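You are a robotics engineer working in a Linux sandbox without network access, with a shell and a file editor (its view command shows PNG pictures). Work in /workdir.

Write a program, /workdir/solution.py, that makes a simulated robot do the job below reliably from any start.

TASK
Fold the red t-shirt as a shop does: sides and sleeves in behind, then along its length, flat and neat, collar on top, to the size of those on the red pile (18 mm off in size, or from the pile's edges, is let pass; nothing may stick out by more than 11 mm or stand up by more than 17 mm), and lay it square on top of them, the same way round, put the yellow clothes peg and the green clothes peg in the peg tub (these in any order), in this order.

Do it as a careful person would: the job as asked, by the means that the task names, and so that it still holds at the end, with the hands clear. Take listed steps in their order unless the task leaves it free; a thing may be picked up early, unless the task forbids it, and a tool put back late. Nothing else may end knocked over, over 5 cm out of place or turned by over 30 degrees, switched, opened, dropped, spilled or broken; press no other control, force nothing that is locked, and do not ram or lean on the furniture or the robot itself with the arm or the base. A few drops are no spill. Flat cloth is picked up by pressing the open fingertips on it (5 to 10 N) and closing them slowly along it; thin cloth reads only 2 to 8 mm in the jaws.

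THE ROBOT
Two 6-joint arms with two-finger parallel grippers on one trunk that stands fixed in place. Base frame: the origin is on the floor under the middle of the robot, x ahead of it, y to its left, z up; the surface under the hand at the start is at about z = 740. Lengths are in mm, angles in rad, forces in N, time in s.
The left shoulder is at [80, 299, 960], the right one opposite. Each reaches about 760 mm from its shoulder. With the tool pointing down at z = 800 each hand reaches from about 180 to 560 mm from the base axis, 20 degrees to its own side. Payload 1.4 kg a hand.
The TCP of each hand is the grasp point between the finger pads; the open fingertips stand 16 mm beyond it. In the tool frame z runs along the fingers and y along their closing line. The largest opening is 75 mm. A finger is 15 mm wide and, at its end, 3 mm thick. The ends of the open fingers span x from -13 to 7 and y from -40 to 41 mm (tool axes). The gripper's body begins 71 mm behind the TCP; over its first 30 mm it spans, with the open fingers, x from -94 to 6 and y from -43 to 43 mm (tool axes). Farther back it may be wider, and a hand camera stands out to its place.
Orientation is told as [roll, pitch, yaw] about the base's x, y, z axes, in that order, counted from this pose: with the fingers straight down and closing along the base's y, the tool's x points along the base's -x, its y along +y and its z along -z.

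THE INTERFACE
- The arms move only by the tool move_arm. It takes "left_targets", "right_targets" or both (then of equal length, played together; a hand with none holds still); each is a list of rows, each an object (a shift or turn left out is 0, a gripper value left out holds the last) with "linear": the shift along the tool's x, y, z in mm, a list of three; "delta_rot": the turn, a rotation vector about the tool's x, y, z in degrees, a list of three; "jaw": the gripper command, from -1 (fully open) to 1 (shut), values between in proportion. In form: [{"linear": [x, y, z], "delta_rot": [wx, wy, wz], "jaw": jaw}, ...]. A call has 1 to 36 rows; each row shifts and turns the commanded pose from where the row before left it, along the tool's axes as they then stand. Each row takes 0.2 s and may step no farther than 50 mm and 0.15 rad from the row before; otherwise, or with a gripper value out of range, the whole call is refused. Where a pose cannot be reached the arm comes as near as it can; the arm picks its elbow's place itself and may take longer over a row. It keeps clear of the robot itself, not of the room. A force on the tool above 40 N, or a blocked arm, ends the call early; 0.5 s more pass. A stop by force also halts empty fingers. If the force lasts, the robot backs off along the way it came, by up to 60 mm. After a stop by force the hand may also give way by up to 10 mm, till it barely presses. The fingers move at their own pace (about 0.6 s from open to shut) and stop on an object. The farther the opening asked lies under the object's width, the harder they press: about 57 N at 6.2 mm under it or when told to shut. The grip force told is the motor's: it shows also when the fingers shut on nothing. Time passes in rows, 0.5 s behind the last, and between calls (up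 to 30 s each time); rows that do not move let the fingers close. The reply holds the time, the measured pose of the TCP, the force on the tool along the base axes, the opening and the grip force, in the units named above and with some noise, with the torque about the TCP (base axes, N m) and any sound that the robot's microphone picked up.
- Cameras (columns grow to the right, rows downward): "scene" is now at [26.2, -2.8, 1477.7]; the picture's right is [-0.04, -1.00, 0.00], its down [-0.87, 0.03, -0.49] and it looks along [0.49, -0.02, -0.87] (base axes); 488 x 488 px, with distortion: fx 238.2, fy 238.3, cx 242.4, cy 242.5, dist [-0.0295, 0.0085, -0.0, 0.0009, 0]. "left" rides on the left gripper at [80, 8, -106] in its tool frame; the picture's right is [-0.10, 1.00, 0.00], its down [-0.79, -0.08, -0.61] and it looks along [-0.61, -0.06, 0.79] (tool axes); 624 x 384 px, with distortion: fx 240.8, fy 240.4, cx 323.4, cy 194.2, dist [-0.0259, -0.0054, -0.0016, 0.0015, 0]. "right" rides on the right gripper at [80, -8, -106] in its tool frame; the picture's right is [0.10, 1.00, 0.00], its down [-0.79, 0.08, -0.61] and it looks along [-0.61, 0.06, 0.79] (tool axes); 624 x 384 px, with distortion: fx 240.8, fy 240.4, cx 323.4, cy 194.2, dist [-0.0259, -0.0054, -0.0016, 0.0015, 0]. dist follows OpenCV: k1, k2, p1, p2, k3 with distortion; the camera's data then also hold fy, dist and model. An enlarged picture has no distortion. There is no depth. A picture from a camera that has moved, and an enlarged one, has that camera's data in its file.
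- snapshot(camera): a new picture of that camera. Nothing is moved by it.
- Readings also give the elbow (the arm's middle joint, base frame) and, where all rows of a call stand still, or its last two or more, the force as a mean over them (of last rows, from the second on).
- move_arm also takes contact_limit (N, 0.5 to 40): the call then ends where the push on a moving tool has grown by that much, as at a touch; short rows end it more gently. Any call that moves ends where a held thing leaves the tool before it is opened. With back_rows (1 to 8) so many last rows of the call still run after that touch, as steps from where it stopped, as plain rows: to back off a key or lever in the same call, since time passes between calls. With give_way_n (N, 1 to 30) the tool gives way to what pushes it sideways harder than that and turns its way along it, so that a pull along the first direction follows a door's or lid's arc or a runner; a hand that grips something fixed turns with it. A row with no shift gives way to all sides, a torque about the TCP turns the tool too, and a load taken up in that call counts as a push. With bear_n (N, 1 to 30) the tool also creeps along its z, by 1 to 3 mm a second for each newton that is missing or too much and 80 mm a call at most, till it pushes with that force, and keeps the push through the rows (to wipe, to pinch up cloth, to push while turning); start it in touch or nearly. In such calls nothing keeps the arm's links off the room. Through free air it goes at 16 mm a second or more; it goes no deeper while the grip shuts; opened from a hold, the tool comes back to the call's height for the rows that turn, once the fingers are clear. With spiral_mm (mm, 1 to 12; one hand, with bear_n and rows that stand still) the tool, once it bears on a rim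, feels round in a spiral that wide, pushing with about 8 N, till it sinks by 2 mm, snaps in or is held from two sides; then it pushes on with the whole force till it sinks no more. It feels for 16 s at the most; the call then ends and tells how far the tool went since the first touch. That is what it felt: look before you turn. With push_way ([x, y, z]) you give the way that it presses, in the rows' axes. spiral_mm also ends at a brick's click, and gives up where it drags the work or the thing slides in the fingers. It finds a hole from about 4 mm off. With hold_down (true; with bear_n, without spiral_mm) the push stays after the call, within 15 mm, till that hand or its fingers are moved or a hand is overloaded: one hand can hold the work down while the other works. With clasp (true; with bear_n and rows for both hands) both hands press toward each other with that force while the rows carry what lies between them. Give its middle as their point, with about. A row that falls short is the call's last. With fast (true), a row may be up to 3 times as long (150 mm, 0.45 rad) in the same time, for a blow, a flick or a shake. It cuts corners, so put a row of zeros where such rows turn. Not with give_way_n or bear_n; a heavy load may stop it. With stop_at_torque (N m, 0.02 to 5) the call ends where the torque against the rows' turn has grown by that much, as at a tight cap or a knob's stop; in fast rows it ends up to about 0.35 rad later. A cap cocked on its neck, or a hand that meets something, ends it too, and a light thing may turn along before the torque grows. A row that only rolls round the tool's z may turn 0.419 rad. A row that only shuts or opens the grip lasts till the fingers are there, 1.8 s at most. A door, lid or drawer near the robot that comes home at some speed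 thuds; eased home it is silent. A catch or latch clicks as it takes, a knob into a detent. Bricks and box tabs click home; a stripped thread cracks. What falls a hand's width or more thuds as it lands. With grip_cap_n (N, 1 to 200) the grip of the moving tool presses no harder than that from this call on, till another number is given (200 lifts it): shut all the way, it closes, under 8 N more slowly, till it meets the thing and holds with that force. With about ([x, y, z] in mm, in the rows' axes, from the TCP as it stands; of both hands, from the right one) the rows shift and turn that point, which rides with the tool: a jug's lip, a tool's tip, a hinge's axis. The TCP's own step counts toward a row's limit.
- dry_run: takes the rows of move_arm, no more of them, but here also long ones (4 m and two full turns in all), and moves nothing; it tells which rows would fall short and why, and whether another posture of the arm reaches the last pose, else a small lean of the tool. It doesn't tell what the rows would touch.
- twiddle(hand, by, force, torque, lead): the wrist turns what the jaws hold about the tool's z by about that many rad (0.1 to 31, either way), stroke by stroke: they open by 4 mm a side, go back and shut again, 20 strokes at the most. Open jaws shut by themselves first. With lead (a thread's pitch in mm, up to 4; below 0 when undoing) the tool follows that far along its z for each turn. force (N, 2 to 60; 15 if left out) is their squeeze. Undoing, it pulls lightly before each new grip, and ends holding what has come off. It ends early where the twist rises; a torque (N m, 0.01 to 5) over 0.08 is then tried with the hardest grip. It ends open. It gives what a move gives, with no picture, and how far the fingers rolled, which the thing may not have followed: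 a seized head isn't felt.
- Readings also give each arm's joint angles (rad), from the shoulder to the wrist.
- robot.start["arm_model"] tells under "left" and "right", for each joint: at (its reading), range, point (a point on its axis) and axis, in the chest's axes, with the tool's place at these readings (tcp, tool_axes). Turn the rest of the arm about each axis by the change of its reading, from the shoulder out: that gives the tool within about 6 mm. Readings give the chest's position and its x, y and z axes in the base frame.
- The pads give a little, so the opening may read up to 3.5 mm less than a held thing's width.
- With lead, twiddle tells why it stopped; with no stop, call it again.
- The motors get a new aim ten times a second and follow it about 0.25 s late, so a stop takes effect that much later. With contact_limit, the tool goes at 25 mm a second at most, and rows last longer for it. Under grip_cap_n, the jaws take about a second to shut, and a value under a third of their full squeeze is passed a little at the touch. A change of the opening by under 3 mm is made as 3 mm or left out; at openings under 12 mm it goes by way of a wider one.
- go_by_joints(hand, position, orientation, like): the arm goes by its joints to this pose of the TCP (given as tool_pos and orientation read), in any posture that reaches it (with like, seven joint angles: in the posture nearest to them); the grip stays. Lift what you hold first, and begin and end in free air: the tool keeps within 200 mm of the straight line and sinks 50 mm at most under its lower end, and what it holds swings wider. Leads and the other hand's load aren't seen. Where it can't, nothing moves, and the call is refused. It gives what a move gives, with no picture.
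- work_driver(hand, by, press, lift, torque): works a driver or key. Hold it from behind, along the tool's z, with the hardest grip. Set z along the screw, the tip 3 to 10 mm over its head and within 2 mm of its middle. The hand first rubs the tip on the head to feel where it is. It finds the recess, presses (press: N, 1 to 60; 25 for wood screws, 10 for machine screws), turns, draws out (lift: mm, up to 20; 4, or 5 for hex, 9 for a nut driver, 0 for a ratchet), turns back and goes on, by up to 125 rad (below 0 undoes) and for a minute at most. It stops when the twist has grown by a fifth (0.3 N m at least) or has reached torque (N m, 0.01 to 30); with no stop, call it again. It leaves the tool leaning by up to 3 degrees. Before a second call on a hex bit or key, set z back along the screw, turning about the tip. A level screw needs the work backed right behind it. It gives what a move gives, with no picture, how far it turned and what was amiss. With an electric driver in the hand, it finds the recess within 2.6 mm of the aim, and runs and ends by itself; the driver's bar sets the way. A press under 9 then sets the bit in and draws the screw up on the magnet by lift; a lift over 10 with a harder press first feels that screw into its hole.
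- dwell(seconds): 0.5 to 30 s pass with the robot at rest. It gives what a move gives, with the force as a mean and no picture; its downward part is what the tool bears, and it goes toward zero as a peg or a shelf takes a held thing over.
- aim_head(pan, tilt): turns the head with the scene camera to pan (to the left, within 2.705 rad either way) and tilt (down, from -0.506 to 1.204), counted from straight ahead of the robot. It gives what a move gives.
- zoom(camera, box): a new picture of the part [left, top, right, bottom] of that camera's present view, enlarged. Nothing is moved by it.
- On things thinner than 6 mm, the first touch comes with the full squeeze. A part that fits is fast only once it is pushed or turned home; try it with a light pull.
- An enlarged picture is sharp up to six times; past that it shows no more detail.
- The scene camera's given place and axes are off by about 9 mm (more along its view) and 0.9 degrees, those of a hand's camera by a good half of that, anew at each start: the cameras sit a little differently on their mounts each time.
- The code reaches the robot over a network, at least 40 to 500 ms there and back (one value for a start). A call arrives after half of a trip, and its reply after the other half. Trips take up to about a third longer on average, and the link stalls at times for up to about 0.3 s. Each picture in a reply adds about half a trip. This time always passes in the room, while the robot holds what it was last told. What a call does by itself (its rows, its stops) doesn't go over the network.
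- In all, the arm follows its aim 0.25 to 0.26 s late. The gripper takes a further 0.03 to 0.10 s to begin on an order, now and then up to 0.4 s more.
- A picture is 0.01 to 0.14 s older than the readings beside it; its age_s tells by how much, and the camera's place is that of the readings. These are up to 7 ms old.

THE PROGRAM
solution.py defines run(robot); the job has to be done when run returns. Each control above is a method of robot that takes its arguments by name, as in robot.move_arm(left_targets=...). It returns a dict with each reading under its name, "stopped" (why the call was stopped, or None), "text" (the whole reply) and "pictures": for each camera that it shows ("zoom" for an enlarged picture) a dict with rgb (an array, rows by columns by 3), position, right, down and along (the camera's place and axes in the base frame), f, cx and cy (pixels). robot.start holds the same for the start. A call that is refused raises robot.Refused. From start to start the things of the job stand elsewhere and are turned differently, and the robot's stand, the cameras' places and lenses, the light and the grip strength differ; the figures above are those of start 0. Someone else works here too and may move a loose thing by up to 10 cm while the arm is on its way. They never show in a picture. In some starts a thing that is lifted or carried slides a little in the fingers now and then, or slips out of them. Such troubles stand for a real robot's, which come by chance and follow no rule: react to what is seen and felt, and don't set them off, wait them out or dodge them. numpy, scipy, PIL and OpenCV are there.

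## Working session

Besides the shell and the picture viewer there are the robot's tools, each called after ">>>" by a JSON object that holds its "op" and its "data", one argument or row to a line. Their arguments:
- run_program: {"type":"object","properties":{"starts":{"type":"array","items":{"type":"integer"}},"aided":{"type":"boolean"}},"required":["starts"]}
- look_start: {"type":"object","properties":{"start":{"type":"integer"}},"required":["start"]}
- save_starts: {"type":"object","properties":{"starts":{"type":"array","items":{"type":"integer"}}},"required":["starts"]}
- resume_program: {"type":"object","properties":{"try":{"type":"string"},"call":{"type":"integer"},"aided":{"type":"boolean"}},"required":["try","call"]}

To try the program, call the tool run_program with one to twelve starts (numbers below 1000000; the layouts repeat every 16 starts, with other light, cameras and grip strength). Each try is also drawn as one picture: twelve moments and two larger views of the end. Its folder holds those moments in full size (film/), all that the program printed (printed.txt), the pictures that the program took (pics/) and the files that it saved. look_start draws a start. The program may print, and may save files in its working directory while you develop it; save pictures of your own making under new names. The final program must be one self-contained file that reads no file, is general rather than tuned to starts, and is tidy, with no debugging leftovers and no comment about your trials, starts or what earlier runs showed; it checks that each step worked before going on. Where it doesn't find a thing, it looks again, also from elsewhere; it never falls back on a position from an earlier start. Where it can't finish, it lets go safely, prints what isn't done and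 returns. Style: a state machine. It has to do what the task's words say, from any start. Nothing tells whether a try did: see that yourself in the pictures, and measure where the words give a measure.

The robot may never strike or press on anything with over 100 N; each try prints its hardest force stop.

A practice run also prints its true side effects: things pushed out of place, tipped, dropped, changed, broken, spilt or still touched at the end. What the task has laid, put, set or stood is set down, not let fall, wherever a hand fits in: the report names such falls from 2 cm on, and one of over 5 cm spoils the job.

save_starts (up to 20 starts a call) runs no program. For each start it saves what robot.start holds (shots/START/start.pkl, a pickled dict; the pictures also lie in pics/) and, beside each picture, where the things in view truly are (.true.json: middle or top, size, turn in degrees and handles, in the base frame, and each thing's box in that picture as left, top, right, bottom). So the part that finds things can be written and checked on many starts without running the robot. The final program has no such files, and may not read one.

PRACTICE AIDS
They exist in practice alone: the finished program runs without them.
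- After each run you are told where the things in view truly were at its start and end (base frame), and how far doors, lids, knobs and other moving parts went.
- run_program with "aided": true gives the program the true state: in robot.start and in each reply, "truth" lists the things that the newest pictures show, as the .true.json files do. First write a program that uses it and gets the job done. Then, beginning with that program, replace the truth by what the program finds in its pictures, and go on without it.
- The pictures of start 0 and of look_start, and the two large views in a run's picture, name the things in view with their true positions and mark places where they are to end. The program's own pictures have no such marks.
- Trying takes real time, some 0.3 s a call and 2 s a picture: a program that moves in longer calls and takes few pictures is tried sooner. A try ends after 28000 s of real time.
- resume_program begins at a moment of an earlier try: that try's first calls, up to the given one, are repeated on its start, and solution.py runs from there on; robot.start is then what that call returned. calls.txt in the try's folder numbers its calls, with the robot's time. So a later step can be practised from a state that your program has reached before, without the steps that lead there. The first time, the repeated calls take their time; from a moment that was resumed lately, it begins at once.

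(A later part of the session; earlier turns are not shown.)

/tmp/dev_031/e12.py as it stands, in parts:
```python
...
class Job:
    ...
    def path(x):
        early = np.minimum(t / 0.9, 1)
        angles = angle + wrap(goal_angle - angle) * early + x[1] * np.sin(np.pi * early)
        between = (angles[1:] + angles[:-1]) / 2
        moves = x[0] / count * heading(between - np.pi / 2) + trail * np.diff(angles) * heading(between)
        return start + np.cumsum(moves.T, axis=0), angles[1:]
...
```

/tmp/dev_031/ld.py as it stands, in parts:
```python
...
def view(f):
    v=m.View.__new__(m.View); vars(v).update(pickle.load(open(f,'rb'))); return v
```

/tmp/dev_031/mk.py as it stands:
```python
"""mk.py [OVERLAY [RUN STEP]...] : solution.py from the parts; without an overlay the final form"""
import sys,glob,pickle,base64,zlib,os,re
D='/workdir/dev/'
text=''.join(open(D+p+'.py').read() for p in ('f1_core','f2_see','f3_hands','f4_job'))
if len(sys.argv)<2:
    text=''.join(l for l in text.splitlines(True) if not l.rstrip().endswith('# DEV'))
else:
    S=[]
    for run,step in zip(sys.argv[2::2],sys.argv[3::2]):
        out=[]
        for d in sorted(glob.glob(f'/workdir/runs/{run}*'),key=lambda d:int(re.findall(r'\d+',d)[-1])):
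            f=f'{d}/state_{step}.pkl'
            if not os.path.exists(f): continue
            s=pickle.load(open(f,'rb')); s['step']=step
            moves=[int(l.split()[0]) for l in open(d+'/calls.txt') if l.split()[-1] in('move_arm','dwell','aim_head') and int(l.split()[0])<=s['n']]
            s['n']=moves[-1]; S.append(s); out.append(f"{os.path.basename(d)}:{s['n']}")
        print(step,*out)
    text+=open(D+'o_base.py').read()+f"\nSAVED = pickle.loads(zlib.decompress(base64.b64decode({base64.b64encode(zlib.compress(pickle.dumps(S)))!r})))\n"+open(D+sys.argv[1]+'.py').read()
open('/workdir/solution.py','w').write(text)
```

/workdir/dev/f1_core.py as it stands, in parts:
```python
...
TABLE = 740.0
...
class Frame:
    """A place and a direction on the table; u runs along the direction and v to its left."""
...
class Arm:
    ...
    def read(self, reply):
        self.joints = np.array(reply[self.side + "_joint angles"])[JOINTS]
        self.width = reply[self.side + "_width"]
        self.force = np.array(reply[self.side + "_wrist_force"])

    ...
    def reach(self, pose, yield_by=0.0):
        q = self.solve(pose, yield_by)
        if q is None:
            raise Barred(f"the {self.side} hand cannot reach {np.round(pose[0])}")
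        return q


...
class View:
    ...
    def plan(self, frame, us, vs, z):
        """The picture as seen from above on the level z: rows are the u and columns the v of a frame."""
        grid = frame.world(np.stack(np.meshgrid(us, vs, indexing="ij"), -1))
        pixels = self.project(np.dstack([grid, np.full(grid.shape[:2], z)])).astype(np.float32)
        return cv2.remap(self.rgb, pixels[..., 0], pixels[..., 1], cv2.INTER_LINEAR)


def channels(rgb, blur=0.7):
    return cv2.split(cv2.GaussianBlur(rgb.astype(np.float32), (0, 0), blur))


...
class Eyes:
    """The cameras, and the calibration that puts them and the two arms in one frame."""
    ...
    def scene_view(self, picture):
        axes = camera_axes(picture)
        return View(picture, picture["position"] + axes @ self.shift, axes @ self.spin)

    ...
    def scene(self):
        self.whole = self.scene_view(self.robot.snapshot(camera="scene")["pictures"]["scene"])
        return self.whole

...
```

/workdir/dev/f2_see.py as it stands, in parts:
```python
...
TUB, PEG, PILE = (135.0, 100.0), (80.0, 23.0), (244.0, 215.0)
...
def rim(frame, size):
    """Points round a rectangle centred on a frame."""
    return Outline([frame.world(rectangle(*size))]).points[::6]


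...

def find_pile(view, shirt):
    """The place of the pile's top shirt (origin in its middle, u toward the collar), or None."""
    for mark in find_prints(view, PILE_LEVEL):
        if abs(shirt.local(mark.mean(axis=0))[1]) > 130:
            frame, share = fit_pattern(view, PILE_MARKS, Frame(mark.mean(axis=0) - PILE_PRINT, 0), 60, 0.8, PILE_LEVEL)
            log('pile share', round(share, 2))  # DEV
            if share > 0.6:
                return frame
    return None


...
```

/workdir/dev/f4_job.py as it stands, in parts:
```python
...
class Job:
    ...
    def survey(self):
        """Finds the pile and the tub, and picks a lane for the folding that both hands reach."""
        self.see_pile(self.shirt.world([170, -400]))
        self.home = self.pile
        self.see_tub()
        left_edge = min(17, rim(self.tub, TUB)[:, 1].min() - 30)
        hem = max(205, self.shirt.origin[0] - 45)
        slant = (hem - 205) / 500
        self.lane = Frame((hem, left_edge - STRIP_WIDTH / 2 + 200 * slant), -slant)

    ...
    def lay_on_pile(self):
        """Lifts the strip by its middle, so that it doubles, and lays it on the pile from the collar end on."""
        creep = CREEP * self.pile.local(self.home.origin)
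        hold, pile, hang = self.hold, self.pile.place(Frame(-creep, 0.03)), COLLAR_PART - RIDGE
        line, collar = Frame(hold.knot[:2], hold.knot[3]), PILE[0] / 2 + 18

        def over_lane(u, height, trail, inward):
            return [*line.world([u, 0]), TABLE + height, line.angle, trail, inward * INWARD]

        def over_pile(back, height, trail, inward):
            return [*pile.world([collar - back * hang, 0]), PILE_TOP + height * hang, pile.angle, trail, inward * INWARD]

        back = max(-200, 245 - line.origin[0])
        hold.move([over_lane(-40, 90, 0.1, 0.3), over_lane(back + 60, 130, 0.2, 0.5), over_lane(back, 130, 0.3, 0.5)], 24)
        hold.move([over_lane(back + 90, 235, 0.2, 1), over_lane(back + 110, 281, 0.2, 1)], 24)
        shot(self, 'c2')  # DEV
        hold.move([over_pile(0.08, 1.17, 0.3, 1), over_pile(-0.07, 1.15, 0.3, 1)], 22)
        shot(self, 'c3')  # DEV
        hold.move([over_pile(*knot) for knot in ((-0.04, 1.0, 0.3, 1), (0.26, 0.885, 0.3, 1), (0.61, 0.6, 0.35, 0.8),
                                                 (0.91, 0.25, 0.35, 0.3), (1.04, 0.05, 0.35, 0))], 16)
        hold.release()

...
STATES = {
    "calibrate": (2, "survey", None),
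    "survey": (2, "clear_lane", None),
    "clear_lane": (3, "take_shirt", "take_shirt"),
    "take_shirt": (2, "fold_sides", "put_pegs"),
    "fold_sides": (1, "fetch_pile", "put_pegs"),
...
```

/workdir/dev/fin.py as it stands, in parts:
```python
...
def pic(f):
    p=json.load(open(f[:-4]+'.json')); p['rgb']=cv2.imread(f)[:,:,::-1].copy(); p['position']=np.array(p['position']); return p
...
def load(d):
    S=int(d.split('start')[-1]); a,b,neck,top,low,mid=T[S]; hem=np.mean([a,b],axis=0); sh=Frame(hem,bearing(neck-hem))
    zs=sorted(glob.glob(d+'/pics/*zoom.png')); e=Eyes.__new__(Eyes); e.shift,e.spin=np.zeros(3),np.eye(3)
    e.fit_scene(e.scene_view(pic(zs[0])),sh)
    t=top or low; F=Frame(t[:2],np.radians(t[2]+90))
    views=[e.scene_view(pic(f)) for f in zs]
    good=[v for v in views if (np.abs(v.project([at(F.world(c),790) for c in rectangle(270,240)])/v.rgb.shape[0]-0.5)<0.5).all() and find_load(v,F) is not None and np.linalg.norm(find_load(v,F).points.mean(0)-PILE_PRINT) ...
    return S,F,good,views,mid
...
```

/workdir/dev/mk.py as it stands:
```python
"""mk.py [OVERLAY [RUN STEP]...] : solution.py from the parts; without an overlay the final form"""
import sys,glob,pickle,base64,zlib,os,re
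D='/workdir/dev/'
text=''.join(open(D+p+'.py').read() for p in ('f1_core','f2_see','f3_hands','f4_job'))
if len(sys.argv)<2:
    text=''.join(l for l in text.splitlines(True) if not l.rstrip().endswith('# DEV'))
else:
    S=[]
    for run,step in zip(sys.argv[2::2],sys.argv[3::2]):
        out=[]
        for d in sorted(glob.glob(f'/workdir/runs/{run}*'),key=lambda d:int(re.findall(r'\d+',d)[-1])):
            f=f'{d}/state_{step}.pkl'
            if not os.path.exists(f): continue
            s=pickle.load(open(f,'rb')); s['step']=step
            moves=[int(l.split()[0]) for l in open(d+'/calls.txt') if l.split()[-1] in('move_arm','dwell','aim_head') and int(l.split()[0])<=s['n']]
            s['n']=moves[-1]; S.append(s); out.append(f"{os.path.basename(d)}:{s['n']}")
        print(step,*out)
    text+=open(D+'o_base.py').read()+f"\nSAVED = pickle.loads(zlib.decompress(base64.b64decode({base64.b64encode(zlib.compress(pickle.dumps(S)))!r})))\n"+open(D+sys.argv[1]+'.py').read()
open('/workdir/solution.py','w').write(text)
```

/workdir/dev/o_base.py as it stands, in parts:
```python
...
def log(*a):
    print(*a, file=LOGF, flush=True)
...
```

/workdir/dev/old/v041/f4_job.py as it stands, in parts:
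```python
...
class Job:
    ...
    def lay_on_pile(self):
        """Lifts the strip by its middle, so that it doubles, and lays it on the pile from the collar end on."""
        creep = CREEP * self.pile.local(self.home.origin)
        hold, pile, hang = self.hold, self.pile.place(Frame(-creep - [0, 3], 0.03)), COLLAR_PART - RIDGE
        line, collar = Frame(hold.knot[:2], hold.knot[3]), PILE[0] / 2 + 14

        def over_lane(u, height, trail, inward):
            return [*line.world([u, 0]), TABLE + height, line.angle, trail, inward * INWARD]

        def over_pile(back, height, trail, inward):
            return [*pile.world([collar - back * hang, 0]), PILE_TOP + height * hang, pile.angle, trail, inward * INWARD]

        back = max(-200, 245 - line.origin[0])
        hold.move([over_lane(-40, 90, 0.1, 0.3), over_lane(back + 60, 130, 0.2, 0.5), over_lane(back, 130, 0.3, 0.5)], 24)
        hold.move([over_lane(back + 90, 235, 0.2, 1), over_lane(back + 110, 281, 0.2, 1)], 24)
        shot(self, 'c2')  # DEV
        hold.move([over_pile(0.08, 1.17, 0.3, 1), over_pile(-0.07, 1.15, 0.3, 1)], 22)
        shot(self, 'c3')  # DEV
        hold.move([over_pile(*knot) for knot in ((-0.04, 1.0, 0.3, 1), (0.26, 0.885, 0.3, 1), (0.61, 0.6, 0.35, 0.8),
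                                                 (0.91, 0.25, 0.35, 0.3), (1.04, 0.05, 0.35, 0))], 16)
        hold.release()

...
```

```bash
cd /workdir/dev; python3 - <<'E'
def sub(f,a,b):
    s=open(f).read(); assert s.count(a)==1,(f,a,s.count(a)); open(f,'w').write(s.replace(a,b))
sub('f2_see.py','''def find_pile(view, shirt):''','''def find_table_edge(view, shirt):
    """The x at which the pale table top begins on both sides of the spread shirt, or 0 if that is hidden."""
    xs, ys = shirt.origin[0] + np.arange(60, -110, -2.0), shirt.origin[1] + np.r_[-250:-195:3.0, 195:250:3.0]
    light = np.percentile(channels(view.plan(Frame((0, 0), 0), xs, ys, TABLE))[1], 70, axis=1)
    dark = light < 0.65 * np.median(light[:20])
    return float(min(xs[np.argmax(dark)], shirt.origin[0])) if dark.any() else 0.0


def find_pile(view, shirt):''')
E
cat > t_edge.py <<'E'
import sys,re,glob,os,pickle; sys.path.insert(0,'/workdir/dev')
from fin import *
rows=[]
for d in glob.glob('/workdir/runs/04[03]_*')+glob.glob('/workdir/runs/03[689]_*'):
    try: st=pickle.load(open(d+'/state_survey.pkl','rb'))
    except: continue
    e=Eyes.__new__(Eyes); e.shift,e.spin=st['eyes']; p=st['job']['shirt'][1]; sh=Frame(p['origin'],p['angle'])
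    v=e.scene_view(pic(sorted(glob.glob(d+'/pics/*scene.png'))[2])) 
    S=int(d.split('start')[-1]); rows.append((S%16,S,round(sh.origin[0]),find_table_edge(v,sh)))
import itertools
for k,g in itertools.groupby(sorted(rows),key=lambda r:r[0]): print(k,*[f"{r[2]}:{r[3]:.0f}" for r in g])
E
ls ../runs/043_start181/pics/*scene.png; python3 t_edge.py
```

```text
../runs/043_start181/pics/000_scene.png
../runs/043_start181/pics/004_scene.png
../runs/043_start181/pics/096_scene.png
0 199:181 196:178 197:181
1 185:181 182:178 182:180
2 245:187 249:191 249:191 251:193 248:192
3 245:205 243:203 245:203 245:203
4 227:183 231:187 228:182 225:179 229:185
5 282:262 280:262 279:259 279:257 279:259
6 178:178 177:177 177:177 178:178 178:178
7 199:183 199:185 199:183
8 231:189 229:189 231:189
9 193:181 192:180 192:178
10 201:193 199:193 200:192
11 238:196 235:195 237:195 236:194
12 290:246 288:244 286:242 292:246
13 225:185 227:187 227:187 228:188
14 184:176 180:170 186:180 185:179
15 249:187 249:189
```

```bash
cd /workdir/dev; python3 - <<'E'
def sub(f,a,b):
    s=open(f).read(); assert s.count(a)==1,(f,a,s.count(a)); open(f,'w').write(s.replace(a,b))
sub('f4_job.py','''        """Finds the pile and the tub, and picks a lane for the folding that both hands reach."""
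''','''        """Finds the pile and the tub, and picks a lane for the folding that lies on the table and in both hands' reach."""
        edge = find_table_edge(self.eyes.whole, self.shirt)
''')
sub('f4_job.py','''        left_edge = min(17, rim(self.tub, TUB)[:, 1].min() - 30)
        hem = max(205, self.shirt.origin[0] - 45)
        slant = (hem - 205) / 500
''','''        hem = np.clip(max(edge + 4, self.shirt.origin[0] - 45), 205, 264)
        left_edge = min(np.interp(hem, [250, 264], [17, -8]), rim(self.tub, TUB)[:, 1].min() - 30)
        slant = (hem - 205) / 500
''')
sub('f4_job.py','PILE[0] / 2 + 18','PILE[0] / 2 + 14')
sub('f2_see.py','''    """The x at which the pale table top begins on both sides of the spread shirt, or 0 if that is hidden."""''','''    """The x at which the pale table top comes into view on both sides of the spread shirt, or 0 if that is far off."""''')
E
sed -n 40,100p t_fake.py; cat fake.py | head -60
```

```text
    elif W.get('peg'):
        p,R=body.arms['left'].goal(); W[W.pop('peg')]=m.Frame(p,m.facing(R)[0])
    return grip0(body,sides,opening,**k)
shove0=m.shove
def shove(body,a,b,*k):
    W["pile"]=shove0(body,a,b,*k); return W['pile']
m.shove=shove
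m.slide,m.Body.grip=slide,grip; m.save_view=lambda *a:0
for s in map(int,sys.argv[1:]):
    st=pickle.load(open(f'/workdir/shots/{s}/start.pkl','rb'))
    T={}
    for f in glob.glob(f'/workdir/shots/{s}/pics/*.true.json'):
        for t in json.load(open(f))['things']: T[t['name']]=t
    p=PILE.get(s%16,(420,-660,0)); T['red t-shirt'].setdefault('top_z',0); T['folded red t-shirt']=dict(name='folded red t-shirt',centre=[p[0],p[1],771],yaw=p[2]-90)
    st['truth']=list(T.values())+[dict(name='folded red t-shirt',centre=[p[0],p[1],750],yaw=p[2]-90)]; t=T['red t-shirt']; hem=np.array(t['own_corners'])[:2,:2].mean(0)
    W.clear(); W.update(pile=m.Frame(p,np.radians(p[2])),fridge=T['peg tub']['centre'][1]+260,**{c:fr(T[c+' clothes peg']) for c in m.PEGS})
    m.find_flat_shirt=lambda v: m.Frame(hem,m.bearing(np.array(t['neck'][:2])-hem))
    m.Eyes.fit_arms=lambda self,shots,shirt:(shirt,0); m.Eyes.fit_scene=lambda *a:0; m.Eyes.fit_mount=lambda *a:0
    m.survey_poses=lambda *a:[]
    m.fit_pattern=lambda v,o,g,*a:(g,1)
    m.find_pile=lambda *a:W['pile']; m.find_tub=lambda v:fr(T['peg tub']); m.find_peg=lambda v,c:W[c]
    m.find_load=lambda *a:m.Outline([m.rectangle(85,85)+[-35,0]]); m.find_loaded_pile=lambda *a:W["pile"]
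    def outline(view,z,pile=None):
        job=m.JOB[0]
        if z>760: return m.rim(W['pile'],m.PILE)
        P=m.Outline([m.SHIRT]).points; P[:,1]=np.clip(P[:,1],-105,105)
        return job.lane.world(P+[0,3])
    m.cloth_outline=outline
    try: print(s); m.run(F(m,st))
    except Exception as e:
        import traceback; print(s,traceback.format_exc()[-500:])
"""kinematic stand-in to catch coding errors before a real run"""
import sys,pickle,numpy as np,importlib.util,os,json,glob
def load(path='/workdir/solution.py'):
    sp=importlib.util.spec_from_file_location('sol',path); m=importlib.util.module_from_spec(sp); sys.modules['sol']=m; sp.loader.exec_module(m); return m
class Fake:
    class Refused(Exception): pass
    def __init__(s,m,st):
        s.m=m; s.start=st; s.A={h:m.Arm(h,st) for h in m.SIDES}; s.cmd={h:s.A[h].command for h in s.A}; s.r={k:v for k,v in st.items() if k not in('arm_model','truth')}; s.r.update(text='',stopped=None,time_s=0.); s.trace=[]
    def move_arm(s,**k):
        n=0
        for h in s.A:
            rows=k.get(h+'_targets',[]); n=max(n,len(rows)); assert len(rows)<=36
            for row in rows:
                p,R=s.cmd[h]; d=np.array(row.get('linear',[0,0,0.])); w=np.radians(row.get('delta_rot',[0,0,0.]))
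                assert np.linalg.norm(d)<=50 and np.linalg.norm(w)<=0.15
                s.cmd[h]=p,R=p+R@d,R@s.m.turn(w)
                q=s.A[h].unchain(p+R@s.m.TIP,R[None])[0]
                s.r[h+'_joint angles']=list(np.r_[q[:2],0,q[2:]])
                if 'jaw' in row: s.r[h+'_width']=max(3,(1-row['jaw'])*37.5)
        s.r['time_s']+=0.2*n+0.5
        return dict(s.r)
    def dry_run(s,**k): return dict(text='every row is in reach',stopped=None)
    def __getattr__(s,name):
        def f(**k):
            r=dict(s.r); P=dict(s.start['pictures']); P['zoom']=P['scene']; r['pictures']=P; return r
        return f
```

```bash
cd /workdir/dev; sed -i "s/    m.survey_poses=lambda \*a:\[\]/    m.survey_poses=lambda *a:[]; m.find_table_edge=lambda *a:{5:260,12:246,3:204}.get(s%16,185)/" t_fake.py
cat > o_lane.py <<'E'

def setup(job): log('VARIANT', job.lay)
STATES['return_pile'] = (3, None, None)
E
sed -n '/^def top/,/^def above/p' o_edge.py | head -n -1 >> o_lane.py; sed -n '/^def side/,$p' o_edge.py | grep -v "above(job" >> o_lane.py; cat o_lane.py | tail -22; python3 mk.py o_lane; python3 t_fake.py 5 12 3 2>&1 | tail; grep -n "barred\|left at\|right at" /tmp/f/log.txt | head -32
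```

```text
def top(job, name):
    t = job.body.robot.seen.get('red t-shirt'); log('TOP', name, t and t['top_z'])
    P = job.body.robot.piles.get(True)
    if t and P:
        F = Frame(P['centre'], np.radians(P['yaw'] + 90)); f = lambda p: np.r_[F.local(np.array(p)), p[2]].round().astype(int).tolist()
        log('REL', name, 'centre', f(t['centre']), 'corners', [f(p) for p in t['corners']], 'own', [f(p) for p in t['own_corners']], 'neck', f(t['neck']))
        G = true_frame(job, P, 90); log('PILE', name, [*G.origin.round(1).tolist(), round(G.angle, 4)], 'seen', job.pile.origin, job.pile.angle)
def side(job, name):
    try:
        yaw = job.pile.angle - np.pi / 2
        job.body.travel({'left': (at(job.pile.world([0, 190]), 850), attitude(yaw + 0.15, 1.15))})
        save_view(name, job.eyes.hand_view('left'))
    except Barred as e: log('side barred', e)
_check = Job.check_shirt
def check_shirt(job):
    try: _check(job)
    finally:
        top(job, 'laid'); side(job, 'side1'); job.park(['left'])
Job.check_shirt = check_shirt
def after(job, state):
    if state == 'return_pile':
        v = job.eyes.look_at('right', at(job.pile.origin, 790), 260); save_view('close', v); top(job, 'end')
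5
t 216.99999999999702 undone ['yellow', 'green']
12
t 218.79999999999688 undone ['yellow', 'green']
3
t 189.39999999999827 undone ['yellow', 'green']
28:left at [391.1  12.2 740. ] err [ 0.   0.1 -0. ] w 48.0 tool z [   0.    0. -100.]
33:left at [409.5  50.2 742. ] err [-0.   0.1 -0. ] w 18 tool z [  -0.    0. -100.]
59:left at [ 286.1   42.1 1140.1] err [-0.   0.1 -0.1] w 6.5 tool z [ -4.6 -67.4 -73.8]
60:right at [ 732.6  -10.9 1171.5] err [-0.1  0.1 -0.1] w 6.5 tool z [95.2 29.3  8.8]
62:left at [ 254.6 -218.   964.9] err [-0.   0.1 -0. ] w 6.5 tool z [-10.4 -82.4 -55.6]
63:right at [ 702.3 -271.1  964.9] err [-0.1  0.1 -0.1] w 6.5 tool z [ 73.8   2.7 -67.5]
65:left at [285.8   6.9 753. ] err [-0.   0.1 -0. ] w 6.5 tool z [-41.9 -22.4 -88. ]
66:right at [724.4 -45.3 752.9] err [-0.2  0.  -0.1] w 6.5 tool z [ 84.7   4.4 -53. ]
111:left at [322.  -31.5 870.1] err [0.  0.1 0.1] w 6.5 tool z [ 20.9 -65.6 -72.6]
112:right at [ 307.3 -151.3  870.1] err [-0.2 -0.1  0. ] w 6.5 tool z [ 31.7  57.  -75.8]
114:left at [ 431.3  -44.5 1021. ] err [ 0.1  0.1 -0. ] w 6.5 tool z [ 11.  -75.3 -64.8]
115:right at [ 416.6 -164.1 1021. ] err [-0.1 -0.1 -0. ] w 6.5 tool z [ 24.1  69.2 -68. ]
119:left at [ 495.5 -271.5 1009.7] err [ 0.1  0.1 -0.1] w 6.5 tool z [ 42.  -82.8 -37.1]
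120:right at [ 504.6 -391.6 1009.7] err [-0.1 -0.  -0. ] w 6.5 tool z [ 37.   67.2 -64.1]
124:left at [ 275.3 -289.2  790.9] err [ 0.1  0.1 -0. ] w 6.5 tool z [ 37.7 -47.8 -79.4]
125:right at [ 284.2 -409.1  791.1] err [-0.2  0.   0.1] w 6.5 tool z [ 33.8  27.3 -90.1]
148:right at [ 321.2 -216.3  759.2] err [-0.1  0.   0.1] w 6.5 tool z [  4.3 -34.  -93.9]
159:right at [ 342.9 -318.9  759.2] err [-0.1  0.   0.1] w 6.5 tool z [  8.1 -33.3 -93.9]
170:right at [ 384.9 -415.6  759.2] err [-0.1  0.1  0.1] w 6.5 tool z [  7.2 -33.5 -93.9]
181:right at [ 425.8 -509.1  759.2] err [-0.1  0.1  0.1] w 6.5 tool z [  2.8 -34.2 -93.9]
192:right at [ 257.6 -624.   759.2] err [0.  0.1 0.1] w 6.5 tool z [ 33.9  -5.1 -93.9]
239:left at [439.8  33.9 740.3] err [-0.1 -0.   0.2] w 48.0 tool z [   0.   -0. -100.]
244:left at [382.9 125.9 742.3] err [-0.  -0.   0.2] w 18 tool z [   0.   -0. -100.]
270:left at [ 268.2   62.  1140.4] err [-0.1  0.1  0.1] w 6.5 tool z [ -1.4 -69.2 -72.2]
271:right at [ 716.2   21.4 1171.7] err [-0.1 -0.  -0. ] w 6.5 tool z [94.  33.   8.6]
273:left at [ 244.1 -198.8  965.4] err [-0.1  0.1  0.2] w 6.5 tool z [ -7.3 -81.  -58.2]
274:right at [ 693.3 -239.5  965. ] err [-0.1  0.   0. ] w 6.5 tool z [ 72.6   5.2 -68.6]
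276:left at [269.2  26.7 753.3] err [-0.   0.   0.2] w 6.5 tool z [-41.2 -23.6 -88. ]
277:right at [709.2 -13.1 753.1] err [-0.1 -0.   0.1] w 6.5 tool z [ 84.3   7.4 -53.3]
322:left at [306.2 -10.6 870.3] err [-0.   0.1  0.1] w 6.5 tool z [ 19.3 -62.3 -75.8]
323:right at [ 294.8 -130.6  870. ] err [-0.2 -0.1 -0. ] w 6.5 tool z [ 30.1  57.9 -75.8]
325:left at [ 415.7  -20.4 1021.2] err [-0.1  0.1  0.1] w 6.5 tool z [  9.3 -72.7 -68. ]
```

>>> {"op": "run_program", "data": {
  "starts": [197,213,229,245,261,188,204,198,214,196,195,185],
  "aided": true
}}

```text
start 197: the program ran to its end; ended at 282 s after 226 calls; force stops 0; side effects: none; picture: runs/044_start197/film.png
truly, at the start (base frame, mm): red t-shirt middle [524.0, -289.0, 742.0], its own corners (two of the hem, then the upper outer ends) [[270.0, -99.0, 742.0], [259.0, -464.0, 743.0], [642.0, -567.0, 743.0], [659.0, -19.0, 742.0]], the middle of its top edge [748.0, -296.0, 742.0], 100% lying open; yellow clothes peg middle [337.0, 168.0, 748.0], turned -113.0 degrees; tub top [535.0, 90.0, 744.0], turned -90.0 degrees; green clothes peg middle [391.0, 12.0, 748.0], turned 108.0 degrees; peg tub middle [535.0, 90.0, 760.0], turned -90.0 degrees
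truly, at the end (base frame, mm): red t-shirt middle [512.0, -117.0, 746.0], its own corners (two of the hem, then the upper outer ends) [[261.0, -25.0, 742.0], [247.0, -158.0, 742.0], [627.0, -67.0, 741.0], [634.0, -167.0, 745.0]], the middle of its top edge [731.0, -142.0, 742.0], 57% lying open; yellow clothes peg middle [513.0, 85.0, 752.0], turned -87.0 degrees; tub top [536.0, 90.0, 744.0], turned -90.0 degrees; green clothes peg middle [548.0, 86.0, 752.0], turned -93.0 degrees; folded red t-shirt middle [457.0, -684.0, 771.0], turned -110.0 degrees; folded red t-shirt middle [452.0, -689.0, 750.0], turned -113.0 degrees; peg tub middle [536.0, 90.0, 760.0], turned -90.0 degrees
fold_sides: left hand would fall short: row 3 (row 3: the arm would meet the other arm; short by 14.0 mm and 0.0 rad; another posture of the arm reaches the last 
put_pegs: the yellow peg is not in the fingers
t 281.9 undone ['shirt']

start 213: the program ran to its end; ended at 220 s after 202 calls; force stops 0; side effects: none; picture: runs/044_start213/film.png
truly, at the start (base frame, mm): red t-shirt middle [524.0, -289.0, 742.0], its own corners (two of the hem, then the upper outer ends) [[270.0, -99.0, 742.0], [259.0, -464.0, 743.0], [642.0, -567.0, 743.0], [659.0, -19.0, 742.0]], the middle of its top edge [748.0, -296.0, 742.0], 100% lying open; yellow clothes peg middle [337.0, 168.0, 748.0], turned -113.0 degrees; tub top [535.0, 90.0, 744.0], turned -90.0 degrees; green clothes peg middle [391.0, 12.0, 748.0], turned 108.0 degrees; peg tub middle [535.0, 90.0, 760.0], turned -90.0 degrees
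truly, at the end (base frame, mm): red t-shirt middle [510.0, -116.0, 747.0], its own corners (two of the hem, then the upper outer ends) [[253.0, -39.0, 742.0], [249.0, -148.0, 741.0], [636.0, -67.0, 741.0], [631.0, -174.0, 745.0]], the middle of its top edge [729.0, -124.0, 742.0], 55% lying open; yellow clothes peg middle [515.0, 88.0, 752.0], turned -87.0 degrees; tub top [534.0, 90.0, 744.0], turned -90.0 degrees; green clothes peg middle [547.0, 88.0, 752.0], turned -91.0 degrees; folded red t-shirt middle [457.0, -684.0, 771.0], turned -110.0 degrees; folded red t-shirt middle [452.0, -689.0, 750.0], turned -113.0 degrees; peg tub middle [534.0, 90.0, 760.0], turned -90.0 degrees
fold_sides: left hand would fall short: row 3 (row 3: the arm would meet the other arm; short by 16.0 mm and 0.0 rad; another posture of the arm reaches the last 
t 220.2 undone ['shirt']

start 229: the program ran to its end; ended at 223 s after 202 calls; force stops 0; side effects: none; picture: runs/044_start229/film.png
truly, at the start (base frame, mm): red t-shirt middle [524.0, -289.0, 742.0], its own corners (two of the hem, then the upper outer ends) [[270.0, -99.0, 742.0], [259.0, -464.0, 743.0], [642.0, -567.0, 743.0], [659.0, -19.0, 742.0]], the middle of its top edge [748.0, -296.0, 742.0], 100% lying open; yellow clothes peg middle [337.0, 168.0, 748.0], turned -113.0 degrees; tub top [535.0, 90.0, 744.0], turned -90.0 degrees; green clothes peg middle [391.0, 12.0, 748.0], turned 108.0 degrees; peg tub middle [535.0, 90.0, 760.0], turned -90.0 degrees
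truly, at the end (base frame, mm): red t-shirt middle [510.0, -121.0, 747.0], its own corners (two of the hem, then the upper outer ends) [[258.0, -19.0, 742.0], [245.0, -171.0, 742.0], [630.0, -96.0, 741.0], [631.0, -170.0, 745.0]], the middle of its top edge [727.0, -140.0, 742.0], 58% lying open; yellow clothes peg middle [516.0, 88.0, 752.0], turned -88.0 degrees; tub top [532.0, 89.0, 744.0], turned -90.0 degrees; green clothes peg middle [547.0, 86.0, 752.0], turned -95.0 degrees; folded red t-shirt middle [457.0, -684.0, 771.0], turned -110.0 degrees; folded red t-shirt middle [452.0, -689.0, 750.0], turned -113.0 degrees; peg tub middle [532.0, 89.0, 760.0], turned -90.0 degrees
fold_sides: left hand would fall short: row 2, 3 (row 2: the arm would meet the other arm; short by 5.0 mm and 0.0 rad; another posture of the arm reaches the las
t 222.6 undone ['shirt']

start 245: the program ran to its end; ended at 218 s after 202 calls; force stops 0; side effects: none; picture: runs/044_start245/film.png
truly, at the start (base frame, mm): red t-shirt middle [524.0, -289.0, 742.0], its own corners (two of the hem, then the upper outer ends) [[270.0, -99.0, 742.0], [259.0, -464.0, 743.0], [642.0, -567.0, 743.0], [659.0, -19.0, 742.0]], the middle of its top edge [748.0, -296.0, 742.0], 100% lying open; yellow clothes peg middle [337.0, 168.0, 748.0], turned -113.0 degrees; tub top [535.0, 90.0, 744.0], turned -90.0 degrees; green clothes peg middle [391.0, 12.0, 748.0], turned 108.0 degrees; peg tub middle [535.0, 90.0, 760.0], turned -90.0 degrees
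truly, at the end (base frame, mm): red t-shirt middle [510.0, -119.0, 746.0], its own corners (two of the hem, then the upper outer ends) [[254.0, -24.0, 742.0], [255.0, -147.0, 742.0], [641.0, -75.0, 741.0], [625.0, -185.0, 747.0]], the middle of its top edge [728.0, -136.0, 742.0], 55% lying open; yellow clothes peg middle [517.0, 90.0, 752.0], turned -87.0 degrees; tub top [535.0, 90.0, 744.0], turned -90.0 degrees; green clothes peg middle [548.0, 89.0, 752.0], turned -91.0 degrees; folded red t-shirt middle [457.0, -684.0, 771.0], turned -110.0 degrees; folded red t-shirt middle [452.0, -689.0, 750.0], turned -113.0 degrees; peg tub middle [535.0, 90.0, 760.0], turned -90.0 degrees
fold_sides: left hand would fall short: row 3 (row 3: the arm would meet the other arm; short by 15.0 mm and 0.0 rad; another posture of the arm reaches the last 
t 218.5 undone ['shirt']

start 261: the program ran to its end; ended at 230 s after 202 calls; force stops 0; side effects: none; picture: runs/044_start261/film.png
truly, at the start (base frame, mm): red t-shirt middle [524.0, -289.0, 742.0], its own corners (two of the hem, then the upper outer ends) [[270.0, -99.0, 742.0], [259.0, -464.0, 743.0], [642.0, -567.0, 743.0], [659.0, -19.0, 742.0]], the middle of its top edge [748.0, -296.0, 742.0], 100% lying open; yellow clothes peg middle [337.0, 168.0, 748.0], turned -113.0 degrees; tub top [535.0, 90.0, 744.0], turned -90.0 degrees; green clothes peg middle [391.0, 12.0, 748.0], turned 108.0 degrees; peg tub middle [535.0, 90.0, 760.0], turned -90.0 degrees
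truly, at the end (base frame, mm): red t-shirt middle [510.0, -116.0, 747.0], its own corners (two of the hem, then the upper outer ends) [[299.0, 52.0, 742.0], [248.0, -158.0, 742.0], [632.0, -68.0, 741.0], [635.0, -173.0, 746.0]], the middle of its top edge [730.0, -128.0, 742.0], 57% lying open; yellow clothes peg middle [509.0, 91.0, 752.0], turned -87.0 degrees; tub top [528.0, 92.0, 744.0], turned -90.0 degrees; green clothes peg middle [544.0, 90.0, 752.0], turned -90.0 degrees; folded red t-shirt middle [457.0, -684.0, 771.0], turned -110.0 degrees; folded red t-shirt middle [452.0, -689.0, 750.0], turned -113.0 degrees; peg tub middle [528.0, 92.0, 760.0], turned -90.0 degrees
fold_sides: left hand would fall short: row 3 (row 3: the arm would meet the other arm; short by 15.0 mm and 0.0 rad; another posture of the arm reaches the last 
t 230.4 undone ['shirt']

start 188: the program ran to its end; ended at 342 s after 269 calls; force stops 0; side effects: none; picture: runs/044_start188/film.png
truly, at the start (base frame, mm): red t-shirt middle [544.0, -195.0, 742.0], its own corners (two of the hem, then the upper outer ends) [[284.0, -13.0, 742.0], [284.0, -377.0, 743.0], [671.0, -470.0, 743.0], [671.0, 79.0, 743.0]], the middle of its top edge [768.0, -195.0, 742.0], 100% lying open; yellow clothes peg middle [299.0, 234.0, 748.0], turned 112.0 degrees; tub top [486.0, 226.0, 744.0], turned 57.0 degrees; green clothes peg middle [440.0, 34.0, 748.0], turned 178.0 degrees; peg tub middle [486.0, 226.0, 760.0], turned 57.0 degrees
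truly, at the end (base frame, mm): red t-shirt middle [589.0, -604.0, 794.0], its own corners (two of the hem, then the upper outer ends) [[685.0, -595.0, 789.0], [701.0, -658.0, 787.0], [628.0, -536.0, 792.0], [620.0, -655.0, 801.0]], the middle of its top edge [700.0, -623.0, 788.0], 26% lying open; yellow clothes peg middle [299.0, 234.0, 748.0], turned 112.0 degrees; tub top [486.0, 226.0, 744.0], turned 57.0 degrees; green clothes peg middle [370.0, 127.0, 748.0], turned 177.0 degrees; peg tub middle [486.0, 226.0, 760.0], turned 57.0 degrees; folded red t-shirt middle [591.0, -619.0, 771.0], turned -97.0 degrees; folded red t-shirt middle [592.0, -626.0, 750.0], turned -99.0 degrees
t 341.6 undone ['green', 'yellow']

start 204: the program ran to its end; ended at 344 s after 264 calls; force stops 0; side effects: none; picture: runs/044_start204/film.png
truly, at the start (base frame, mm): red t-shirt middle [544.0, -195.0, 742.0], its own corners (two of the hem, then the upper outer ends) [[284.0, -13.0, 742.0], [284.0, -377.0, 743.0], [671.0, -469.0, 743.0], [671.0, 79.0, 743.0]], the middle of its top edge [768.0, -195.0, 742.0], 100% lying open; yellow clothes peg middle [299.0, 234.0, 748.0], turned 112.0 degrees; tub top [486.0, 226.0, 744.0], turned 57.0 degrees; green clothes peg middle [440.0, 34.0, 748.0], turned 178.0 degrees; peg tub middle [486.0, 226.0, 760.0], turned 57.0 degrees
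truly, at the end (base frame, mm): red t-shirt middle [585.0, -616.0, 795.0], its own corners (two of the hem, then the upper outer ends) [[720.0, -582.0, 797.0], [687.0, -688.0, 786.0], [631.0, -575.0, 799.0], [613.0, -667.0, 802.0]], the middle of its top edge [696.0, -630.0, 784.0], 27% lying open; yellow clothes peg middle [299.0, 234.0, 748.0], turned 112.0 degrees; tub top [486.0, 226.0, 744.0], turned 57.0 degrees; green clothes peg middle [375.0, 127.0, 748.0], turned 177.0 degrees; peg tub middle [486.0, 226.0, 760.0], turned 57.0 degrees; folded red t-shirt middle [590.0, -620.0, 771.0], turned -99.0 degrees; folded red t-shirt middle [589.0, -630.0, 750.0], turned -101.0 degrees
t 344.3 undone ['green', 'yellow']

start 198: the program ran to its end; ended at 287 s after 225 calls; force stops 0; side effects: none; picture: runs/044_start198/film.png
truly, at the start (base frame, mm): red t-shirt middle [444.0, -245.0, 742.0], its own corners (two of the hem, then the upper outer ends) [[184.0, -63.0, 742.0], [184.0, -427.0, 743.0], [571.0, -520.0, 743.0], [571.0, 29.0, 743.0]], the middle of its top edge [668.0, -245.0, 742.0], 100% lying open; yellow clothes peg middle [217.0, 217.0, 748.0], turned -1.0 degrees; tub top [435.0, 140.0, 744.0], turned -90.0 degrees; green clothes peg middle [281.0, 74.0, 748.0], turned 4.0 degrees; peg tub middle [435.0, 140.0, 760.0], turned -90.0 degrees
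truly, at the end (base frame, mm): red t-shirt middle [428.0, -675.0, 794.0], its own corners (two of the hem, then the upper outer ends) [[515.0, -641.0, 786.0], [537.0, -698.0, 788.0], [472.0, -647.0, 792.0], [477.0, -691.0, 799.0]], the middle of its top edge [542.0, -663.0, 783.0], 28% lying open; yellow clothes peg middle [217.0, 217.0, 748.0], turned -1.0 degrees; tub top [435.0, 140.0, 744.0], turned -90.0 degrees; green clothes peg middle [281.0, 74.0, 748.0], turned 4.0 degrees; peg tub middle [435.0, 140.0, 760.0], turned -90.0 degrees; folded red t-shirt middle [437.0, -665.0, 771.0], turned -87.0 degrees; folded red t-shirt middle [437.0, -668.0, 750.0], turned -90.0 degrees
t 286.5 undone ['green', 'yellow']

start 214: the program ran to its end; ended at 343 s after 225 calls; force stops 0; side effects: none; picture: runs/044_start214/film.png
truly, at the start (base frame, mm): red t-shirt middle [444.0, -245.0, 742.0], its own corners (two of the hem, then the upper outer ends) [[184.0, -63.0, 742.0], [184.0, -427.0, 743.0], [571.0, -520.0, 743.0], [571.0, 29.0, 743.0]], the middle of its top edge [668.0, -245.0, 742.0], 100% lying open; yellow clothes peg middle [217.0, 217.0, 748.0], turned -1.0 degrees; tub top [435.0, 140.0, 744.0], turned -90.0 degrees; green clothes peg middle [281.0, 74.0, 748.0], turned 4.0 degrees; peg tub middle [435.0, 140.0, 760.0], turned -90.0 degrees
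truly, at the end (base frame, mm): red t-shirt middle [422.0, -669.0, 793.0], its own corners (two of the hem, then the upper outer ends) [[527.0, -630.0, 791.0], [533.0, -705.0, 789.0], [464.0, -651.0, 797.0], [468.0, -693.0, 792.0]], the middle of its top edge [533.0, -661.0, 784.0], 28% lying open; yellow clothes peg middle [217.0, 217.0, 748.0], turned -1.0 degrees; tub top [435.0, 140.0, 744.0], turned -90.0 degrees; green clothes peg middle [281.0, 74.0, 748.0], turned 4.0 degrees; peg tub middle [435.0, 140.0, 760.0], turned -90.0 degrees; folded red t-shirt middle [433.0, -667.0, 771.0], turned -90.0 degrees; folded red t-shirt middle [430.0, -673.0, 750.0], turned -92.0 degrees
t 342.5 undone ['yellow', 'green']

start 196: the program ran to its end; ended at 295 s after 235 calls; force stops 0; side effects: none; picture: runs/044_start196/film.png
truly, at the start (base frame, mm): red t-shirt middle [494.0, -295.0, 742.0], its own corners (two of the hem, then the upper outer ends) [[234.0, -113.0, 742.0], [234.0, -477.0, 743.0], [621.0, -569.0, 743.0], [621.0, -21.0, 743.0]], the middle of its top edge [718.0, -295.0, 742.0], 100% lying open; yellow clothes peg middle [322.0, 144.0, 748.0], turned -77.0 degrees; tub top [485.0, 90.0, 744.0], turned -90.0 degrees; green clothes peg middle [310.0, 54.0, 748.0], turned -146.0 degrees; peg tub middle [485.0, 90.0, 760.0], turned -90.0 degrees
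truly, at the end (base frame, mm): red t-shirt middle [355.0, -720.0, 795.0], its own corners (two of the hem, then the upper outer ends) [[464.0, -669.0, 783.0], [459.0, -768.0, 786.0], [384.0, -702.0, 793.0], [397.0, -745.0, 796.0]], the middle of its top edge [474.0, -707.0, 784.0], 28% lying open; yellow clothes peg middle [322.0, 144.0, 748.0], turned -77.0 degrees; tub top [485.0, 90.0, 744.0], turned -90.0 degrees; green clothes peg middle [310.0, 54.0, 748.0], turned -146.0 degrees; folded red t-shirt middle [365.0, -722.0, 771.0], turned -91.0 degrees; folded red t-shirt middle [363.0, -727.0, 750.0], turned -93.0 degrees; peg tub middle [485.0, 90.0, 760.0], turned -90.0 degrees
t 294.8 undone ['yellow', 'green']

start 195: the program ran to its end; ended at 339 s after 237 calls; force stops 0; side effects: none; picture: runs/044_start195/film.png
truly, at the start (base frame, mm): red t-shirt middle [494.0, -245.0, 742.0], its own corners (two of the hem, then the upper outer ends) [[234.0, -63.0, 742.0], [234.0, -427.0, 743.0], [621.0, -520.0, 743.0], [621.0, 29.0, 743.0]], the middle of its top edge [718.0, -245.0, 742.0], 100% lying open; yellow clothes peg middle [335.0, 137.0, 748.0], turned -81.0 degrees; tub top [485.0, 140.0, 744.0], turned -90.0 degrees; green clothes peg middle [342.0, 43.0, 748.0], turned -178.0 degrees; peg tub middle [485.0, 140.0, 760.0], turned -90.0 degrees
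truly, at the end (base frame, mm): red t-shirt middle [386.0, -632.0, 793.0], its own corners (two of the hem, then the upper outer ends) [[501.0, -560.0, 787.0], [497.0, -678.0, 790.0], [438.0, -603.0, 787.0], [428.0, -661.0, 794.0]], the middle of its top edge [506.0, -622.0, 783.0], 29% lying open; yellow clothes peg middle [335.0, 137.0, 748.0], turned -81.0 degrees; tub top [485.0, 140.0, 744.0], turned -90.0 degrees; green clothes peg middle [330.0, 228.0, 748.0], turned -179.0 degrees; folded red t-shirt middle [399.0, -624.0, 771.0], turned -85.0 degrees; folded red t-shirt middle [395.0, -624.0, 750.0], turned -91.0 degrees; peg tub middle [485.0, 140.0, 760.0], turned -90.0 degrees
t 338.8 undone ['yellow', 'green']

start 185: the program ran to its end; ended at 288 s after 218 calls; force stops 0; side effects: none; picture: runs/044_start185/film.png
truly, at the start (base frame, mm): red t-shirt middle [454.0, -89.0, 742.0], its own corners (two of the hem, then the upper outer ends) [[186.0, 82.0, 742.0], [203.0, -283.0, 743.0], [593.0, -357.0, 742.0], [568.0, 191.0, 742.0]], the middle of its top edge [678.0, -79.0, 742.0], 100% lying open; yellow clothes peg middle [219.0, 344.0, 748.0], turned -113.0 degrees; tub top [435.0, 290.0, 744.0], turned -90.0 degrees; green clothes peg middle [264.0, 244.0, 748.0], turned 26.0 degrees; peg tub middle [435.0, 290.0, 760.0], turned -90.0 degrees
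truly, at the end (base frame, mm): red t-shirt middle [354.0, -470.0, 794.0], its own corners (two of the hem, then the upper outer ends) [[444.0, -405.0, 785.0], [455.0, -485.0, 791.0], [392.0, -446.0, 786.0], [405.0, -491.0, 801.0]], the middle of its top edge [463.0, -427.0, 784.0], 29% lying open; yellow clothes peg middle [219.0, 344.0, 748.0], turned -113.0 degrees; green clothes peg middle [264.0, 244.0, 748.0], turned 26.0 degrees; folded red t-shirt middle [364.0, -466.0, 771.0], turned -76.0 degrees; peg tub middle [435.0, 290.0, 760.0], turned -90.0 degrees; folded red t-shirt middle [365.0, -464.0, 750.0], turned -78.0 degrees
t 287.9 undone ['yellow', 'green']
```

```bash
cd /workdir; ls dev dev/old runs | head -80; tail -40 runs/044_start197/log.txt
```

```text
dev:
build.py
cal.py
cal2.pkl
cal2.py
cal3.py
cal4.py
clear.py
clear2.py
devlog.py
e1.py
e10.py
e11.py
e12.py
e13.py
e14.py
e15.py
e2.py
e3.py
e4.py
e5.py
e6.py
e7.py
e8.py
e9.py
edges.py
f1_core.py
f2_see.py
f3_hands.py
f4_job.py
fake.py
fin.py
kin.py
lanev.py
layouts.py
ld.py
lib0.py
lib1.py
log.txt
m2.py
mk.py
mont.py
o_base.py
o_cyc.py
o_dry.py
o_dry2.py
o_edge.py
o_lane.py
o_lay.py
o_lay2.py
o_plain.py
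o_var.py
old
onpile.py
p1_core.py
p2_cloth.py
piles.py
rect.py
sides.py
strips.py
sumr.py
t_bow.py
t_cal.py
t_col.py
t_edge.py
t_end.py
t_fake.py
t_ik.py
t_pile.py
t_probe.py
t_push.py
t_reach.py
t_reg.py
t_see.py
t_sh.py
t_sleeve.py
t_strip.py
t_turn.py
tmpl.py
===== put_pegs 191 243.3 wall 31346
  #193 t=244.8 move_arm 3  l:w44.7 F[-0.2, -0.4, 0.0] r:w44.5 F[-1.3, 1.3, -0.8]  
  #194 t=244.8 zoom  {'camera': 'scene', 'box': [51, 192, 270, 410]}   
seen v18_tub scene [552.2  87.2] 90.0 ERR [ 0.2 -0.2] -0.2
  #195 t=244.8 zoom  {'camera': 'scene', 'box': [51, 192, 270, 410]}   
seen v19_green_peg scene [571.5  85.8] 87.7 ERR [-1.5  8. ] -0.5
  #196 t=244.8 zoom  {'camera': 'scene', 'box': [51, 192, 270, 410]}   
seen v20_yellow_peg scene [311.3 136.8] 64.9 ERR [-1.1 -0.5] -0.3
  #199 t=251.0 move_arm 15  l:w47.6 F[-1.6, 0.6, 0.3]  
  #200 t=251.0 snapshot  {'camera': 'left'}   
seen v21_yellow_peg hand [312.2 143.8] 64.9 ERR [-7.8 -2.6] -0.3
peg pose [312.2 143.8 740. ] [64.9  0. ] [  -0.    0. -100.]
  #203 t=254.9 move_arm 8  l:w47.5 F[-1.6, 1.5, 3.8]  
left at [306.3 145.9 742.4] err [-5.8  2.2  2.3] w 47.5 tool z [  -1.9    0.5 -100. ]
  #204 t=257.0 move_arm 1 {'grip_cap_n': 28.0} l:w19.0 F[-1.3, 0.4, 2.6]  
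  #206 t=259.2 move_arm 6  l:w19.0 F[1.2, 0.3, 0.3]  
      moved yellow clothes peg [293.0, 140.0, 748.0] [299.0, 138.0, 823.0] -112.0 1
  #208 t=263.0 move_arm 14  l:w19.0 F[-0.5, -0.4, 0.1]  
      moved yellow clothes peg [299.0, 138.0, 823.0] [521.0, 80.0, 822.0] -88.0 1
  #209 t=263.0 snapshot  {'camera': 'left'}   
seen v22_tub hand [551.2  93.2] 90.0 ERR [-5.8 -1.2] -0.2
  #211 t=266.1 move_arm 8  l:w19.0 F[1.1, -0.2, 2.2]  
      moved yellow clothes peg [521.0, 80.0, 822.0] [516.0, 86.0, 752.0] -88.0 0
left at [531.7  93.1 746.2] err [-3.5 -0.1  0.1] w 19.0 tool z [  -1.4    0.3 -100. ]
  #212 t=267.2 move_arm 1 {'grip_cap_n': 200} l:w32.1 F[2.1, -1.2, -0.5]  
  #214 t=269.4 move_arm 6  l:w32.1 F[-1.4, 0.1, 0.7]  
  #215 t=269.4 snapshot  {'camera': 'left'}   
seen v23_yellow_peg hand [527.2  97.8] -86.7 ERR [-15.5  -1.3] 0.1
  #216 t=269.4 snapshot  {'camera': 'left'}   
seen v24_tub hand [551.2  96.2] 90.0 ERR [-8.8 -1.2] -0.2
  #217 t=269.4 snapshot  {'camera': 'left'}   
seen v25_green_peg hand [566.2  98.5] 88.4 ERR [-15.1   1.1] 1.2
  #218 t=269.4 snapshot  {'camera': 'left'}   
seen v26_yellow_peg hand [527.2  97.8] -86.7 ERR [-15.5  -1.3] 0.1
===== end 218 269.4 wall 31397
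  #219 t=272.5 dwell  {'seconds': 0.6} l:w32.1 F[-1.9, 0.4, 0.7] r:w44.5 F[-0.8, -0.2, 0.6]  
  #220 t=273.6 move_arm 1 {'grip_cap_n': 200} l:w44.9 F[-1.4, 0.5, -0.5] r:w44.5 F[-0.6, 0.6, 0.2]  
  #222 t=275.6 move_arm 5  l:w44.9 F[0.2, 0.8, 0.0] r:w44.5 F[-0.5, 0.6, -1.1]  
  #224 t=280.4 move_arm 19  l:w44.9 F[1.2, -0.3, 0.1]  
  #226 t=281.9 move_arm 3  r:w44.5 F[-0.1, -0.3, 0.5]  
```

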